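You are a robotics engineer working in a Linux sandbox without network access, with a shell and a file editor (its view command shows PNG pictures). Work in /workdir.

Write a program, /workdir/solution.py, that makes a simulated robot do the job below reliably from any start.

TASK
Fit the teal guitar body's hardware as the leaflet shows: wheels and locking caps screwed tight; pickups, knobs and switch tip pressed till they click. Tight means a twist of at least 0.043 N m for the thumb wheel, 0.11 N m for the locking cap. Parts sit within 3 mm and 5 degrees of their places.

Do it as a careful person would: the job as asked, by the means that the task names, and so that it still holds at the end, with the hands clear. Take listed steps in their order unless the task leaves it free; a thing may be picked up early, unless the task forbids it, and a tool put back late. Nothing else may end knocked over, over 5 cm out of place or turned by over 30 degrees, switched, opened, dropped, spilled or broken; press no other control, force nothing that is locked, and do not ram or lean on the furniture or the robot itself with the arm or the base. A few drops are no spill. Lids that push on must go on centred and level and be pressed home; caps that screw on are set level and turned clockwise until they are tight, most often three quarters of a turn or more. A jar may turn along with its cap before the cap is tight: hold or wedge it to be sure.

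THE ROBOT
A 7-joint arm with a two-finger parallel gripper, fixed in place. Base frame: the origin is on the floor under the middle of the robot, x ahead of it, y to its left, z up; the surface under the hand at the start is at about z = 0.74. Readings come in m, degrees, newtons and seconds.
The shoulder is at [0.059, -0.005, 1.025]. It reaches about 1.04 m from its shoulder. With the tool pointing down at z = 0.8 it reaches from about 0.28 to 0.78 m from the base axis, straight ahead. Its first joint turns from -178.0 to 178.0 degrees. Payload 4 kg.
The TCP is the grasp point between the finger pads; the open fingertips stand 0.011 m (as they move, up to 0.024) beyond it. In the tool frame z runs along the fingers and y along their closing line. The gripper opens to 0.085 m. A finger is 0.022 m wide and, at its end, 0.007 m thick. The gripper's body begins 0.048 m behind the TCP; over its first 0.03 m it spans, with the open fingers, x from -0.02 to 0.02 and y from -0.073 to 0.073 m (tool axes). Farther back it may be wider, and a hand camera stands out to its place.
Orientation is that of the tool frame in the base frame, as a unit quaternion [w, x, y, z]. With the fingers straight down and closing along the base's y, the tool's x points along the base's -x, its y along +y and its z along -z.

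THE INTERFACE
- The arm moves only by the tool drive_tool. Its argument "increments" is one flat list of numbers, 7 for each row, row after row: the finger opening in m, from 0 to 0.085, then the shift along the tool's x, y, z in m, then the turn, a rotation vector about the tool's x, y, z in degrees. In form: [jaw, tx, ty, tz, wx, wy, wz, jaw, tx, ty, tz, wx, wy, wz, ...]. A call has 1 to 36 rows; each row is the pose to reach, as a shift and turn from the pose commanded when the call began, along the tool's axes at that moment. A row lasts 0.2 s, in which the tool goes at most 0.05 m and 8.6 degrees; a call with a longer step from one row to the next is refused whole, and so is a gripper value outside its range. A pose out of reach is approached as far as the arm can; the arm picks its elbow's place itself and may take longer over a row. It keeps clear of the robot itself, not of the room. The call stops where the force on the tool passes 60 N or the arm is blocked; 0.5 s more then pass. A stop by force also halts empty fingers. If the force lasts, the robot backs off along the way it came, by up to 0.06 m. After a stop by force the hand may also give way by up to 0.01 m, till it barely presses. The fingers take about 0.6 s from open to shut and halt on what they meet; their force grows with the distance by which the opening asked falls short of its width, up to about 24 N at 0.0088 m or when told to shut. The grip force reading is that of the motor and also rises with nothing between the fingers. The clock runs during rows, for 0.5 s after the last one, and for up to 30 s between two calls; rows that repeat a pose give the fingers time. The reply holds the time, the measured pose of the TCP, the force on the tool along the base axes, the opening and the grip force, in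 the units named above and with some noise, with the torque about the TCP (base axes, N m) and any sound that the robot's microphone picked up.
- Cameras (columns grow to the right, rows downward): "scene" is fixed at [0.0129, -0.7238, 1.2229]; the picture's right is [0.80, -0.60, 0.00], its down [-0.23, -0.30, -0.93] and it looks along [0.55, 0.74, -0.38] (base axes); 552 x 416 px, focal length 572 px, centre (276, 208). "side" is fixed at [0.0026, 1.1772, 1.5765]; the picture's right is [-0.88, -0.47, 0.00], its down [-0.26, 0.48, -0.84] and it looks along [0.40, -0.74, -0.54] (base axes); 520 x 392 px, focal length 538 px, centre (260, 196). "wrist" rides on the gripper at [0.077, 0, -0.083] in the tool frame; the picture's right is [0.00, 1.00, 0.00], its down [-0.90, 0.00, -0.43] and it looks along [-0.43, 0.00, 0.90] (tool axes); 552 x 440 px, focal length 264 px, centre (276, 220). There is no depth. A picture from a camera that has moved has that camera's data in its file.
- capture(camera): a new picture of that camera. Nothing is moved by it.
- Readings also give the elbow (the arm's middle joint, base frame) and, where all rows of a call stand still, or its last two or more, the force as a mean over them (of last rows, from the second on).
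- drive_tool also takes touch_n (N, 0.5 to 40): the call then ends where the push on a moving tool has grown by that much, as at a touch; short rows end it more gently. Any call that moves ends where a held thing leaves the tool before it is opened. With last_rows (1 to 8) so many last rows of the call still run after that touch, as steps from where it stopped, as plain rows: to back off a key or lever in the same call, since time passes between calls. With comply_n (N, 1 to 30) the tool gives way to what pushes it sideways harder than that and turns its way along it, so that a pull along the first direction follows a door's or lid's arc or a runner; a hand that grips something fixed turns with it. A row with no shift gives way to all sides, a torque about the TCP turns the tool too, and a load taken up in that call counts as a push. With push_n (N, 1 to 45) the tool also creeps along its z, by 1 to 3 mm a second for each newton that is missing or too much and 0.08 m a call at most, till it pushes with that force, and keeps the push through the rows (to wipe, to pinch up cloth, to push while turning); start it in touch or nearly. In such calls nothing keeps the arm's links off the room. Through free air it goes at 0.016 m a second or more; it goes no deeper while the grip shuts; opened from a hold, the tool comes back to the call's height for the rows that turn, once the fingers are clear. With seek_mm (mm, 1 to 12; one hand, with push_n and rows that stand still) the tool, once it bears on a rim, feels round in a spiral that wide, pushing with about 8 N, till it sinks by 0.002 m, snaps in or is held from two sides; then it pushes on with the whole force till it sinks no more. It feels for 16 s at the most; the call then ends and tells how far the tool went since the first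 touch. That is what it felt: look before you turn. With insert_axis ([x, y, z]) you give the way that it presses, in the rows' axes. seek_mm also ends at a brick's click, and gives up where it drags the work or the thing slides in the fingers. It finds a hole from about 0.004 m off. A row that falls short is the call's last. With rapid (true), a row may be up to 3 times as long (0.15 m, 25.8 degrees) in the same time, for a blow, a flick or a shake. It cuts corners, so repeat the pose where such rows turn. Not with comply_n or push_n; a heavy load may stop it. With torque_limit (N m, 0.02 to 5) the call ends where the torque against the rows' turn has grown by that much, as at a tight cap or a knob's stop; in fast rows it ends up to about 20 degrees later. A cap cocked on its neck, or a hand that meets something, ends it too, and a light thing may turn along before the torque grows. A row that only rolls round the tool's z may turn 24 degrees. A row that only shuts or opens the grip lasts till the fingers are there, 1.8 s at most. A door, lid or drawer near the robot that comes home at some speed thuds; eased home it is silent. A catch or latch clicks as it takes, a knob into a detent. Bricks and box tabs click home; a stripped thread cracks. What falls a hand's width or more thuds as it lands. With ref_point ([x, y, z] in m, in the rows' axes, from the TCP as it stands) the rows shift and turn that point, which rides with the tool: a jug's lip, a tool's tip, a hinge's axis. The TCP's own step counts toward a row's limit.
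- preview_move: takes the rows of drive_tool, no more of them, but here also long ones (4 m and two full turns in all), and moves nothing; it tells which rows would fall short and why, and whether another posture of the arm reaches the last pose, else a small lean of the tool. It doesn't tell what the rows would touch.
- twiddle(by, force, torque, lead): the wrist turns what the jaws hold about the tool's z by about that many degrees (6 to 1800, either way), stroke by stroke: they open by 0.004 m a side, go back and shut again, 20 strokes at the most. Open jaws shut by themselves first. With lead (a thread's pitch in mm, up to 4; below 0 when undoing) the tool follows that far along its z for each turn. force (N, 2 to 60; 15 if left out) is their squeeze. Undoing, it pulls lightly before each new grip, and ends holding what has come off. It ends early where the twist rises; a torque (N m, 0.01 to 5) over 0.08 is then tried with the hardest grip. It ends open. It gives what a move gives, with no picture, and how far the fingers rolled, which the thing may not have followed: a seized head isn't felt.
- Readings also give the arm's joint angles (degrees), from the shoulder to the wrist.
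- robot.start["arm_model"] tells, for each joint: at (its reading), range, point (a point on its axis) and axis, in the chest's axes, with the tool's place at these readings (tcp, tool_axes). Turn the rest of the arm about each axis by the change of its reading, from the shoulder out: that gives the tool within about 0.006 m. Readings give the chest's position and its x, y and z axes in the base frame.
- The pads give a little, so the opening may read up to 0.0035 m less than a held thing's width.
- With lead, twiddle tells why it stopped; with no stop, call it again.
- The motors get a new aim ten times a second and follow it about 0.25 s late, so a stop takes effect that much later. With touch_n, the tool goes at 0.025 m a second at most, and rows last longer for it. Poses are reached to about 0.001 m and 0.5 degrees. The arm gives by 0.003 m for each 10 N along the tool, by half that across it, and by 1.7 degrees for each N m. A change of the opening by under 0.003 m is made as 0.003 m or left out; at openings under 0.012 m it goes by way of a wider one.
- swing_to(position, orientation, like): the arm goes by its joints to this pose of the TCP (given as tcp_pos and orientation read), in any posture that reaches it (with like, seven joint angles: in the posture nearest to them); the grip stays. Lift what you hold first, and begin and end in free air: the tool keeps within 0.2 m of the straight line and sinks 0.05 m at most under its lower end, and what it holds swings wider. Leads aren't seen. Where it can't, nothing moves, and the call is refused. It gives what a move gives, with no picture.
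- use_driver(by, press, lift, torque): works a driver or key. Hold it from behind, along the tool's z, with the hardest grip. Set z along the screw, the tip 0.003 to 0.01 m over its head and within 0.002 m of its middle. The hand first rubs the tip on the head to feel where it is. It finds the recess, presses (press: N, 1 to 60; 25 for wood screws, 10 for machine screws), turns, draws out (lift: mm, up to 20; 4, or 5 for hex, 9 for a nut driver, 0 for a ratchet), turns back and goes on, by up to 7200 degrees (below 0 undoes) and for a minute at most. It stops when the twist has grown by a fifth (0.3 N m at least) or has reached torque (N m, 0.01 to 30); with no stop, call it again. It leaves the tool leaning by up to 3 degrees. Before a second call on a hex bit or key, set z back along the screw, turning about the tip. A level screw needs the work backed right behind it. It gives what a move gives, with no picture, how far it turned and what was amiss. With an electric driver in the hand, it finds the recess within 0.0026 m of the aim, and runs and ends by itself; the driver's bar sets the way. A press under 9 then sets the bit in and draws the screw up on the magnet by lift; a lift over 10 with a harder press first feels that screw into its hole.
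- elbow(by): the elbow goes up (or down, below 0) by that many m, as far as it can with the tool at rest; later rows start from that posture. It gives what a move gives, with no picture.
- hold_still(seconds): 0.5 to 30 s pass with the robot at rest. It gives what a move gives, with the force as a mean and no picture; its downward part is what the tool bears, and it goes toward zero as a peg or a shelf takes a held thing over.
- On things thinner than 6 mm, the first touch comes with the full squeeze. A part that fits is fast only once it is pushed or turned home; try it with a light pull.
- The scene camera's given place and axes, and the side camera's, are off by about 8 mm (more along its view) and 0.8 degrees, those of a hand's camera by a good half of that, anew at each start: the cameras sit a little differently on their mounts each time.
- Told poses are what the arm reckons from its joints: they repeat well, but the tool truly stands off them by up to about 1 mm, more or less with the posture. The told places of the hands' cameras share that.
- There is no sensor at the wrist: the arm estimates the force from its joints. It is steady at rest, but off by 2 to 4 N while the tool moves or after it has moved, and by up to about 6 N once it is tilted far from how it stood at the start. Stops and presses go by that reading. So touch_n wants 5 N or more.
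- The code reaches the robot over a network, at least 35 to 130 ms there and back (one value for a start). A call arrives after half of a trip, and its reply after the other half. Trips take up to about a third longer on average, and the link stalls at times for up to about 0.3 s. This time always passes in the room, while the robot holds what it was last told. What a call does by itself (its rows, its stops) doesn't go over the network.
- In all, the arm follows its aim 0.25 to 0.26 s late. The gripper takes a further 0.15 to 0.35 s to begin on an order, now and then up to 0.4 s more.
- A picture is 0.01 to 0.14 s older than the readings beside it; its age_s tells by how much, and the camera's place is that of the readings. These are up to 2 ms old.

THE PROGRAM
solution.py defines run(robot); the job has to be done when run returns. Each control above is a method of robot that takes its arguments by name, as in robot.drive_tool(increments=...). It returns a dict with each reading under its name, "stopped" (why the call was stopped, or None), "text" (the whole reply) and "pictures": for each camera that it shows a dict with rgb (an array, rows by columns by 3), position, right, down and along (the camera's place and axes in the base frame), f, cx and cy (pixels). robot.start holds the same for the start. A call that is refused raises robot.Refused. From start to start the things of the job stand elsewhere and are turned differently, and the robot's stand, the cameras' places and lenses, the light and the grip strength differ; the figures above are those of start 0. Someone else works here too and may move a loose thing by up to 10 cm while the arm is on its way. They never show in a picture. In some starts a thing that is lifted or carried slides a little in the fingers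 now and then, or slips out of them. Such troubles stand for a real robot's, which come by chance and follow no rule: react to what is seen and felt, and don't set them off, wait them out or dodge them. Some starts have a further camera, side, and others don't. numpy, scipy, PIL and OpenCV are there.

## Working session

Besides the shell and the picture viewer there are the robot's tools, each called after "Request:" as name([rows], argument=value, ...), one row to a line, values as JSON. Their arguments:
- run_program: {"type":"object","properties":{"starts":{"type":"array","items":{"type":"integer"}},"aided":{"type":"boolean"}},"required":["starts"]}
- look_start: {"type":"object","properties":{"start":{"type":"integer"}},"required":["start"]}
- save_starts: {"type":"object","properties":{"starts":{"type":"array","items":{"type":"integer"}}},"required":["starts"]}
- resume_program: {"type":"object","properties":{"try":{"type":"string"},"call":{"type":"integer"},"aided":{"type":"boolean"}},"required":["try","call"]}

Start 0 reads:
time: 0.0
tcp_pos: [0.4837, -0.2467, 1.041]
orientation: [0.0, 0.001, 1.0, 0.0]
wrist_force: [0.0, 0.0, 0.0]
moment: [0.0, 0.0, 0.0]
grip_width: 0.0851
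grip_force: 0.1
joint angles: [-8.3, 27.6, 36.6, 75.5, -16.1, 82.0, -136.2]
elbow: [0.2549, -0.0351, 1.396]
chest position: [-0.0001, -0.0001, 1.0248]
chest axes: [[1.0, -0.0004, 0.0], [0.0004, 1.0, 0.0], [0.0, 0.0, 1.0]]
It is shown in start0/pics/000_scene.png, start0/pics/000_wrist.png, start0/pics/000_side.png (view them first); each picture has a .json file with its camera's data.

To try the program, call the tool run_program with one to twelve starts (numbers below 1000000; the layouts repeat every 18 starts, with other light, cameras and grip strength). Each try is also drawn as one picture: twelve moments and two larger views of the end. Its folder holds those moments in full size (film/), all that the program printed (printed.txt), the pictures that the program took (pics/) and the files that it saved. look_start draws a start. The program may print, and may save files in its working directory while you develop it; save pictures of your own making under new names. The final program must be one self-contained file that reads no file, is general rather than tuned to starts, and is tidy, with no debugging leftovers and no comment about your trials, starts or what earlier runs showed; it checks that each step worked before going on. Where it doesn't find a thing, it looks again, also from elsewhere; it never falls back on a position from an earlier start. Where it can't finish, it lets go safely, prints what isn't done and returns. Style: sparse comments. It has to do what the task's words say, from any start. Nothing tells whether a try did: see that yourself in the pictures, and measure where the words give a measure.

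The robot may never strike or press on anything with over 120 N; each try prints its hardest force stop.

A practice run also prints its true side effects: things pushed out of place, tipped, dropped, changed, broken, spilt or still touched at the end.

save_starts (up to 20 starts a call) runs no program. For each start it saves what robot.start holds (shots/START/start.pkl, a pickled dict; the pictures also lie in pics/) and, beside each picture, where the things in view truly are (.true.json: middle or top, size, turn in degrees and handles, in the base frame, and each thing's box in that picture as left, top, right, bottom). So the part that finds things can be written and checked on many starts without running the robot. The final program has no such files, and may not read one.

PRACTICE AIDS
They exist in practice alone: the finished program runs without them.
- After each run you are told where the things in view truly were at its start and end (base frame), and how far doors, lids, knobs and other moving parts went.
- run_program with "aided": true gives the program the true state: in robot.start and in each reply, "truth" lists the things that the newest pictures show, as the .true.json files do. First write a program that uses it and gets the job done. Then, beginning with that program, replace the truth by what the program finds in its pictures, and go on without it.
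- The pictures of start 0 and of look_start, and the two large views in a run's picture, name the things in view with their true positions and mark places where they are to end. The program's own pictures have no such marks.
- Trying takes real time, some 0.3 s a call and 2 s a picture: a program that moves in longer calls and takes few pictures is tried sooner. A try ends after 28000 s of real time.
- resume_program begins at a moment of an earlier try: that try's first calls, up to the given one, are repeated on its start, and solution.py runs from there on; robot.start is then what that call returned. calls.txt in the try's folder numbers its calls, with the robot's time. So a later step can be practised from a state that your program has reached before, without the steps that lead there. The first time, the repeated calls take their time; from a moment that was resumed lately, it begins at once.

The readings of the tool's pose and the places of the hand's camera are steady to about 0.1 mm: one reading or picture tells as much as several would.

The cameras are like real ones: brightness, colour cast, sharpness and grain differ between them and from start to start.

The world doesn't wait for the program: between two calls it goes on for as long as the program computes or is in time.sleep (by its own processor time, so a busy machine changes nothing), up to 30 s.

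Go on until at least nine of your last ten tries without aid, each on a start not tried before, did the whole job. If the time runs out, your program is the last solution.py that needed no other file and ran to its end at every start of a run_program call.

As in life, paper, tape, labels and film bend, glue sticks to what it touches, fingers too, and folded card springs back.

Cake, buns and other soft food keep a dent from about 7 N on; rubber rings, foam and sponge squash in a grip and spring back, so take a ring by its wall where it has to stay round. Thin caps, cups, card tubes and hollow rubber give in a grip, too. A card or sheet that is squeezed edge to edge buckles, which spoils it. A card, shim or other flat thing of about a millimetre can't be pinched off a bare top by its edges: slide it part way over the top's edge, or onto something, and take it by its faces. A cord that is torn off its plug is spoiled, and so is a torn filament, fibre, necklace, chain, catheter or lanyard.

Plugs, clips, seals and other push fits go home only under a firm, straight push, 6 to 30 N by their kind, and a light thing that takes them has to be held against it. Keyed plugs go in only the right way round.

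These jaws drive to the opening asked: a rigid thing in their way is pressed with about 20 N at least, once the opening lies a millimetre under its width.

```bash
cd /workdir; ls -laR . | head -50; cat start0/pics/*.json; nproc; free -g; python3 -c "import cv2, scipy, numpy; print(cv2.__version__, scipy.__version__, numpy.__version__)"; pip list 2>/dev/null
```

```text
.:
total 16
drwxr-xr-x  4 agent agent 4096 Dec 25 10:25 .
drwxr-xr-x 22 root  root  4096 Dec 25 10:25 ..
drwxr-xr-x  2 agent agent 4096 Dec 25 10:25 pics
drwxr-xr-x  3 agent agent 4096 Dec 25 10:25 start0

./pics:
total 8
drwxr-xr-x 2 agent agent 4096 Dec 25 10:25 .
drwxr-xr-x 4 agent agent 4096 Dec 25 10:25 ..

./start0:
total 12
drwxr-xr-x 3 agent agent 4096 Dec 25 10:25 .
drwxr-xr-x 4 agent agent 4096 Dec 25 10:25 ..
drwxr-xr-x 2 agent agent 4096 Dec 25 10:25 pics

./start0/pics:
total 1044
drwxr-xr-x 2 agent agent   4096 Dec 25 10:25 .
drwxr-xr-x 3 agent agent   4096 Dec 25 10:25 ..
-rw-r--r-- 1 agent agent    199 Jan  1  1970 000_scene.json
-rw-r--r-- 1 agent agent 360000 Jan  1  1970 000_scene.png
-rw-r--r-- 1 agent agent    198 Jan  1  1970 000_side.json
-rw-r--r-- 1 agent agent 351895 Jan  1  1970 000_side.png
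-rw-r--r-- 1 agent agent    194 Jan  1  1970 000_wrist.json
-rw-r--r-- 1 agent agent 335525 Jan  1  1970 000_wrist.png
{"position": [0.0129, -0.7238, 1.2229], "right": [0.8029, -0.5961, 0.0], "down": [-0.2256, -0.3039, -0.9256], "along": [0.5517, 0.7432, -0.3785], "f": 571.5, "cx": 276.0, "cy": 208.0, "age_s": 0.113}{"position": [0.0026, 1.1772, 1.5765], "right": [-0.8824, -0.4706, 0.0], "down": [-0.2556, 0.4792, -0.8397], "along": [0.3952, -0.7409, -0.543], "f": 538.5, "cx": 260.0, "cy": 196.0, "age_s": 0.099}{"position": [0.406, -0.2461, 1.1242], "right": [0.0002, 1.0, 0.001], "down": [0.9028, -0.0007, 0.4301], "along": [0.4301, 0.0007, -0.9028], "f": 264.1, "cx": 276.0, "cy": 220.0, "age_s": 0.116}2
               total        used        free      shared  buff/cache   available
Mem:               3           0           3           0           0           3
Swap:              0           0           0
4.12.0 1.16.1 2.3.5
```

View /workdir/start0/pics/000_scene.png

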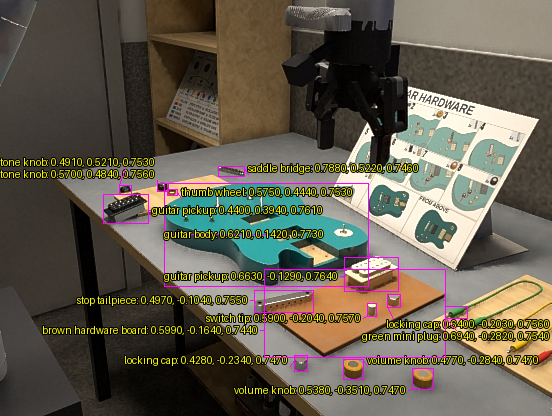

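View /workdir/start0/pics/000_wrist.png

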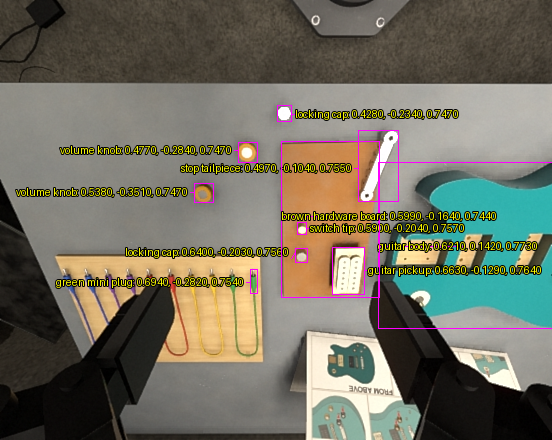

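View /workdir/start0/pics/000_side.png

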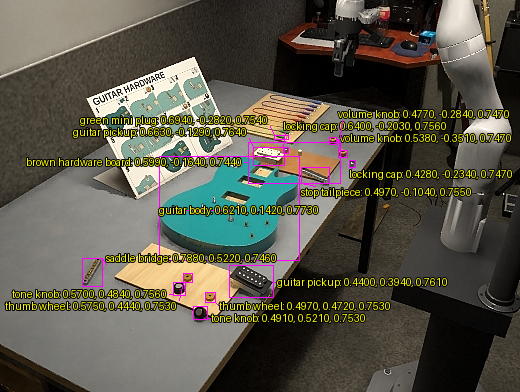

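Request:
save_starts(starts=[0,1,2,3,4,5,6,7,8,9,10,11,12,13,14,15,16,17])

```text
shots/0: start.pkl, pics/000_scene.true.json, pics/000_wrist.true.json, pics/000_side.true.json
shots/1: start.pkl, pics/000_scene.true.json, pics/000_wrist.true.json, pics/000_side.true.json
shots/2: start.pkl, pics/000_scene.true.json, pics/000_wrist.true.json, pics/000_side.true.json
shots/3: start.pkl, pics/000_scene.true.json, pics/000_wrist.true.json, pics/000_side.true.json
shots/4: start.pkl, pics/000_scene.true.json, pics/000_wrist.true.json, pics/000_side.true.json
shots/5: start.pkl, pics/000_scene.true.json, pics/000_wrist.true.json, pics/000_side.true.json
shots/6: start.pkl, pics/000_scene.true.json, pics/000_wrist.true.json, pics/000_side.true.json
shots/7: start.pkl, pics/000_scene.true.json, pics/000_wrist.true.json, pics/000_side.true.json
shots/8: start.pkl, pics/000_scene.true.json, pics/000_wrist.true.json, pics/000_side.true.json
shots/9: start.pkl, pics/000_scene.true.json, pics/000_wrist.true.json, pics/000_side.true.json
shots/10: start.pkl, pics/000_scene.true.json, pics/000_wrist.true.json, pics/000_side.true.json
shots/11: start.pkl, pics/000_scene.true.json, pics/000_wrist.true.json, pics/000_side.true.json
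shots/12: start.pkl, pics/000_scene.true.json, pics/000_wrist.true.json, pics/000_side.true.json
shots/13: start.pkl, pics/000_scene.true.json, pics/000_wrist.true.json, pics/000_side.true.json
shots/14: start.pkl, pics/000_scene.true.json, pics/000_wrist.true.json, pics/000_side.true.json
shots/15: start.pkl, pics/000_scene.true.json, pics/000_wrist.true.json, pics/000_side.true.json
shots/16: start.pkl, pics/000_scene.true.json, pics/000_wrist.true.json, pics/000_side.true.json
shots/17: start.pkl, pics/000_scene.true.json, pics/000_wrist.true.json, pics/000_side.true.json
```

```bash
cd /workdir; ls shots/0 shots/0/pics; python3 -c "
import pickle
d=pickle.load(open('shots/0/start.pkl','rb'))
for k,v in d.items():
    if k=='pictures':
        for c,p in v.items(): print(c,{a:(b if a!='rgb' else b.shape) for a,b in p.items()})
    else: print(k,v)
"; cat shots/0/pics/*.true.json
```

```text
shots/0:
pics
start.pkl

shots/0/pics:
000_scene.json
000_scene.png
000_scene.true.json
000_side.json
000_side.png
000_side.true.json
000_wrist.json
000_wrist.png
000_wrist.true.json
stopped None
text time: 0.0
tcp_pos: [0.4837, -0.2467, 1.041]
orientation: [0.0, 0.001, 1.0, 0.0]
wrist_force: [0.0, 0.0, 0.0]
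moment: [0.0, 0.0, 0.0]
grip_width: 0.0851
grip_force: 0.1
joint angles: [-8.3, 27.6, 36.6, 75.5, -16.1, 82.0, -136.2]
elbow: [0.2549, -0.0351, 1.396]
chest position: [-0.0001, -0.0001, 1.0248]
chest axes: [[1.0, -0.0004, 0.0], [0.0004, 1.0, 0.0], [0.0, 0.0, 1.0]]
time 0.0
tcp_pos [0.4837, -0.2467, 1.041]
orientation [0.0, 0.001, 1.0, 0.0]
wrist_force [0.0, 0.0, 0.0]
moment [0.0, 0.0, 0.0]
grip_width 0.0851
grip_force 0.1
joint angles [-8.3, 27.6, 36.6, 75.5, -16.1, 82.0, -136.2]
elbow [0.2549, -0.0351, 1.396]
chest position [-0.0001, -0.0001, 1.0248]
chest axes [[1.0, -0.0004, 0.0], [0.0004, 1.0, 0.0], [0.0, 0.0, 1.0]]
scene {'position': array([ 0.0129, -0.7238,  1.2229]), 'right': array([ 0.8029, -0.5961,  0.    ]), 'down': array([-0.2256, -0.3039, -0.9256]), 'along': array([ 0.5517,  0.7432, -0.3785]), 'f': 571.5, 'cx': 276.0, 'cy': 208.0, 'age_s': 0.113, 'rgb': (416, 552, 3)}
wrist {'position': array([ 0.406 , -0.2461,  1.1242]), 'right': array([2.e-04, 1.e+00, 1.e-03]), 'down': array([ 9.028e-01, -7.000e-04,  4.301e-01]), 'along': array([ 4.301e-01,  7.000e-04, -9.028e-01]), 'f': 264.1, 'cx': 276.0, 'cy': 220.0, 'age_s': 0.116, 'rgb': (440, 552, 3)}
side {'position': array([0.0026, 1.1772, 1.5765]), 'right': array([-0.8824, -0.4706,  0.    ]), 'down': array([-0.2556,  0.4792, -0.8397]), 'along': array([ 0.3952, -0.7409, -0.543 ]), 'f': 538.5, 'cx': 260.0, 'cy': 196.0, 'age_s': 0.099, 'rgb': (392, 520, 3)}
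arm_model {'at': [-8.28, 27.6, 36.56, 75.52, -16.12, 82.02, -136.2], 'range': [[-175.0, 175.0], [-126.0, 126.0], [-175.0, 175.0], [2.0, 145.0], [-175.0, 175.0], [-117.0, 117.0], [-175.0, 175.0]], 'point': [[0.06, 0.0, -0.1284], [0.0592, -0.0053, 0.0], [0.1547, -0.0257, 0.1864], [0.2553, -0.0351, 0.3711], [0.4081, -0.1737, 0.3405], [0.4838, -0.2463, 0.3258], [0.4838, -0.2463, 0.1583]], 'axis': [[0.0, 0.0, 1.0], [0.144, 0.9896, 0.0], [-0.4584, 0.0667, -0.8862], [0.6381, 0.7188, -0.2759], [-0.7136, 0.6867, 0.1386], [0.6933, 0.7207, -0.0009], [0.0005, 0.0009, 1.0]], 'slides': [False, False, False, False, False, False, False], 'tcp': [0.4838, -0.2464, 0.0163], 'tool_axes': [[-1.0, 0.0015, 0.0005], [0.0015, 1.0, -0.0009], [-0.0005, -0.0009, -1.0]]}
{"time_s": 0.0, "things": [{"name": "guitar body", "centre": [0.621, 0.142, 0.773], "size": [0.412, 0.308, 0.066], "yaw": -89.0, "tilt": 0, "foot_top_z": [0.74, 0.806], "box": [164, 183, 368, 286]}, {"name": "saddle bridge", "centre": [0.788, 0.522, 0.746], "size": [0.014, 0.088, 0.013], "yaw": -160.0, "tilt": 0, "foot_top_z": [0.74, 0.753], "box": [218, 166, 244, 176]}, {"name": "stop tailpiece", "centre": [0.497, -0.104, 0.755], "size": [0.018, 0.1, 0.012], "yaw": 76.0, "tilt": 0, "foot_top_z": [0.749, 0.761], "box": [254, 290, 313, 312]}, {"name": "thumb wheel", "centre": [0.497, 0.472, 0.753], "size": [0.02, 0.021, 0.008], "yaw": -49.0, "tilt": 0, "foot_top_z": [0.749, 0.757]}, {"name": "locking cap", "centre": [0.64, -0.203, 0.756], "size": [0.018, 0.018, 0.014], "yaw": -89.0, "tilt": 0, "foot_top_z": [0.749, 0.763], "box": [387, 294, 400, 307]}, {"name": "thumb wheel", "centre": [0.575, 0.444, 0.753], "size": [0.02, 0.021, 0.008], "yaw": -68.0, "tilt": 0, "foot_top_z": [0.749, 0.757], "box": [167, 189, 177, 195]}, {"name": "locking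 cap", "centre": [0.428, -0.234, 0.747], "size": [0.018, 0.018, 0.014], "yaw": -97.0, "tilt": 0, "foot_top_z": [0.74, 0.754], "box": [294, 355, 307, 371]}, {"name": "guitar pickup", "centre": [0.663, -0.129, 0.764], "size": [0.044, 0.088, 0.031], "yaw": -89.0, "tilt": 0, "foot_top_z": [0.749, 0.78], "box": [344, 257, 398, 291]}, {"name": "guitar pickup", "centre": [0.44, 0.394, 0.761], "size": [0.044, 0.088, 0.031], "yaw": 90.0, "tilt": 11, "foot_top_z": [0.738, 0.785], "box": [103, 194, 148, 223]}, {"name": "volume knob", "centre": [0.538, -0.351, 0.747], "size": [0.025, 0.025, 0.014], "yaw": -132.0, "tilt": 0, "foot_top_z": [0.74, 0.754], "box": [412, 368, 433, 389]}, {"name": "volume knob", "centre": [0.477, -0.284, 0.747], "size": [0.025, 0.025, 0.014], "yaw": 62.0, "tilt": 0, "foot_top_z": [0.74, 0.754], "box": [343, 359, 363, 379]}, {"name": "tone knob", "centre": [0.57, 0.484, 0.756], "size": [0.025, 0.025, 0.014], "yaw": -170.0, "tilt": 0, "foot_top_z": [0.749, 0.763], "box": [157, 183, 168, 191]}, {"name": "tone knob", "centre": [0.491, 0.521, 0.753], "size": [0.025, 0.025, 0.014], "yaw": -97.0, "tilt": 37, "foot_top_z": [0.739, 0.767], "box": [119, 185, 131, 194]}, {"name": "switch tip", "centre": [0.59, -0.204, 0.757], "size": [0.012, 0.012, 0.017], "yaw": -89.0, "tilt": 0, "foot_top_z": [0.749, 0.766], "box": [367, 303, 376, 316]}, {"name": "brown hardware board", "centre": [0.599, -0.164, 0.744], "size": [0.14, 0.27, 0.009], "yaw": -89.0, "tilt": 0, "foot_top_z": [0.74, 0.749], "box": [264, 269, 445, 357]}, {"name": "green mini plug", "centre": [0.694, -0.282, 0.754], "size": [0.01, 0.01, 0.05], "yaw": -90.0, "tilt": 90, "foot_top_z": [0.749, 0.759], "box": [445, 306, 467, 318]}]}{"time_s": 0.0, "things": [{"name": "guitar body", "centre": [0.621, 0.142, 0.773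], "size": [0.412, 0.308, 0.066], "yaw": -89.0, "tilt": 0, "foot_top_z": [0.74, 0.806], "box": [159, 156, 299, 260]}, {"name": "saddle bridge", "centre": [0.788, 0.522, 0.746], "size": [0.014, 0.088, 0.013], "yaw": -160.0, "tilt": 0, "foot_top_z": [0.74, 0.753], "box": [82, 258, 102, 286]}, {"name": "stop tailpiece", "centre": [0.497, -0.104, 0.755], "size": [0.018, 0.1, 0.012], "yaw": 76.0, "tilt": 0, "foot_top_z": [0.749, 0.761], "box": [301, 167, 329, 183]}, {"name": "thumb wheel", "centre": [0.497, 0.472, 0.753], "size": [0.02, 0.021, 0.008], "yaw": -49.0, "tilt": 0, "foot_top_z": [0.749, 0.757], "box": [205, 292, 215, 302]}, {"name": "locking cap", "centre": [0.64, -0.203, 0.756], "size": [0.018, 0.018, 0.014], "yaw": -89.0, "tilt": 0, "foot_top_z": [0.749, 0.763], "box": [283, 147, 288, 153]}, {"name": "thumb wheel", "centre": [0.575, 0.444, 0.753], "size": [0.02, 0.021, 0.008], "yaw": -68.0, "tilt": 0, "foot_top_z": [0.749, 0.757], "box": [183, 273, 192, 282]}, {"name": "locking cap", "centre": [0.428, -0.234, 0.747], "size": [0.018, 0.018, 0.014], "yaw": -97.0, "tilt": 0, "foot_top_z": [0.74, 0.754], "box": [349, 160, 355, 167]}, {"name": "guitar pickup", "centre": [0.663, -0.129, 0.764], "size": [0.044, 0.088, 0.031], "yaw": -89.0, "tilt": 0, "foot_top_z": [0.749, 0.78], "box": [253, 147, 284, 165]}, {"name": "guitar pickup", "centre": [0.44, 0.394, 0.761], "size": [0.044, 0.088, 0.031], "yaw": 90.0, "tilt": 11, "foot_top_z": [0.738, 0.785], "box": [229, 265, 273, 297]}, {"name": "volume knob", "centre": [0.538, -0.351, 0.747], "size": [0.025, 0.025, 0.014], "yaw": -132.0, "tilt": 0, "foot_top_z": [0.74, 0.754], "box": [329, 137, 336, 144]}, {"name": "volume knob", "centre": [0.477, -0.284, 0.747], "size": [0.025, 0.025, 0.014], "yaw": 62.0, "tilt": 0, "foot_top_z":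 [0.74, 0.754], "box": [338, 150, 347, 157]}, {"name": "tone knob", "centre": [0.57, 0.484, 0.756], "size": [0.025, 0.025, 0.014], "yaw": -170.0, "tilt": 0, "foot_top_z": [0.749, 0.763], "box": [173, 282, 185, 295]}, {"name": "tone knob", "centre": [0.491, 0.521, 0.753], "size": [0.025, 0.025, 0.014], "yaw": -97.0, "tilt": 37, "foot_top_z": [0.739, 0.767], "box": [193, 306, 207, 319]}, {"name": "switch tip", "centre": [0.59, -0.204, 0.757], "size": [0.012, 0.012, 0.017], "yaw": -89.0, "tilt": 0, "foot_top_z": [0.749, 0.766]}, {"name": "brown hardware board", "centre": [0.599, -0.164, 0.744], "size": [0.14, 0.27, 0.009], "yaw": -89.0, "tilt": 0, "foot_top_z": [0.74, 0.749], "box": [248, 142, 340, 183]}, {"name": "green mini plug", "centre": [0.694, -0.282, 0.754], "size": [0.01, 0.01, 0.05], "yaw": -90.0, "tilt": 90, "foot_top_z": [0.749, 0.759], "box": [274, 135, 288, 139]}]}{"time_s": 0.0, "things": [{"name": "guitar body", "centre": [0.621, 0.142, 0.773], "size": [0.412, 0.308, 0.066], "yaw": -89.0, "tilt": 0, "foot_top_z": [0.74, 0.806], "box": [378, 162, 552, 328]}, {"name": "saddle bridge", "centre": [0.788, 0.522, 0.746], "size": [0.014, 0.088, 0.013], "yaw": -160.0, "tilt": 0, "foot_top_z": [0.74, 0.753]}, {"name": "stop tailpiece", "centre": [0.497, -0.104, 0.755], "size": [0.018, 0.1, 0.012], "yaw": 76.0, "tilt": 0, "foot_top_z": [0.749, 0.761], "box": [358, 130, 398, 201]}, {"name": "thumb wheel", "centre": [0.497, 0.472, 0.753], "size": [0.02, 0.021, 0.008], "yaw": -49.0, "tilt": 0, "foot_top_z": [0.749, 0.757]}, {"name": "locking cap", "centre": [0.64, -0.203, 0.756], "size": [0.018, 0.018, 0.014], "yaw": -89.0, "tilt": 0, "foot_top_z": [0.749, 0.763], "box": [295, 248, 307, 262]}, {"name": "thumb wheel", "centre": [0.575, 0.444, 0.753], "size": [0.02, 0.021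, 0.008], "yaw": -68.0, "tilt": 0, "foot_top_z": [0.749, 0.757]}, {"name": "locking cap", "centre": [0.428, -0.234, 0.747], "size": [0.018, 0.018, 0.014], "yaw": -97.0, "tilt": 0, "foot_top_z": [0.74, 0.754], "box": [277, 105, 291, 121]}, {"name": "guitar pickup", "centre": [0.663, -0.129, 0.764], "size": [0.044, 0.088, 0.031], "yaw": -89.0, "tilt": 0, "foot_top_z": [0.749, 0.78], "box": [332, 247, 364, 294]}, {"name": "guitar pickup", "centre": [0.44, 0.394, 0.761], "size": [0.044, 0.088, 0.031], "yaw": 90.0, "tilt": 11, "foot_top_z": [0.738, 0.785]}, {"name": "volume knob", "centre": [0.538, -0.351, 0.747], "size": [0.025, 0.025, 0.014], "yaw": -132.0, "tilt": 0, "foot_top_z": [0.74, 0.754], "box": [194, 183, 213, 202]}, {"name": "volume knob", "centre": [0.477, -0.284, 0.747], "size": [0.025, 0.025, 0.014], "yaw": 62.0, "tilt": 0, "foot_top_z": [0.74, 0.754], "box": [238, 142, 257, 162]}, {"name": "tone knob", "centre": [0.57, 0.484, 0.756], "size": [0.025, 0.025, 0.014], "yaw": -170.0, "tilt": 0, "foot_top_z": [0.749, 0.763]}, {"name": "tone knob", "centre": [0.491, 0.521, 0.753], "size": [0.025, 0.025, 0.014], "yaw": -97.0, "tilt": 37, "foot_top_z": [0.739, 0.767]}, {"name": "switch tip", "centre": [0.59, -0.204, 0.757], "size": [0.012, 0.012, 0.017], "yaw": -89.0, "tilt": 0, "foot_top_z": [0.749, 0.766], "box": [297, 222, 306, 234]}, {"name": "brown hardware board", "centre": [0.599, -0.164, 0.744], "size": [0.14, 0.27, 0.009], "yaw": -89.0, "tilt": 0, "foot_top_z": [0.74, 0.749], "box": [281, 141, 379, 297]}, {"name": "green mini plug", "centre": [0.694, -0.282, 0.754], "size": [0.01, 0.01, 0.05], "yaw": -90.0, "tilt": 90, "foot_top_z": [0.749, 0.759], "box": [250, 269, 257, 293]}]}
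```

```bash
cd /workdir; mkdir -p v; python3 -c "
import cv2,numpy as np
for cam in ['scene','wrist','side']:
  for k in range(2):
    ims=[]
    for s in range(9*k,9*k+9):
        im=cv2.imread(f'shots/{s}/pics/000_{cam}.png')
        im=cv2.resize(im,(552,420))
        cv2.putText(im,str(s),(10,30),0,1,(0,0,255),2)
        ims.append(im)
    cv2.imwrite(f'v/{cam}{k}.png',np.vstack([np.hstack(ims[i:i+3]) for i in (0,3,6)]))
"
```

```text
(no output)
```

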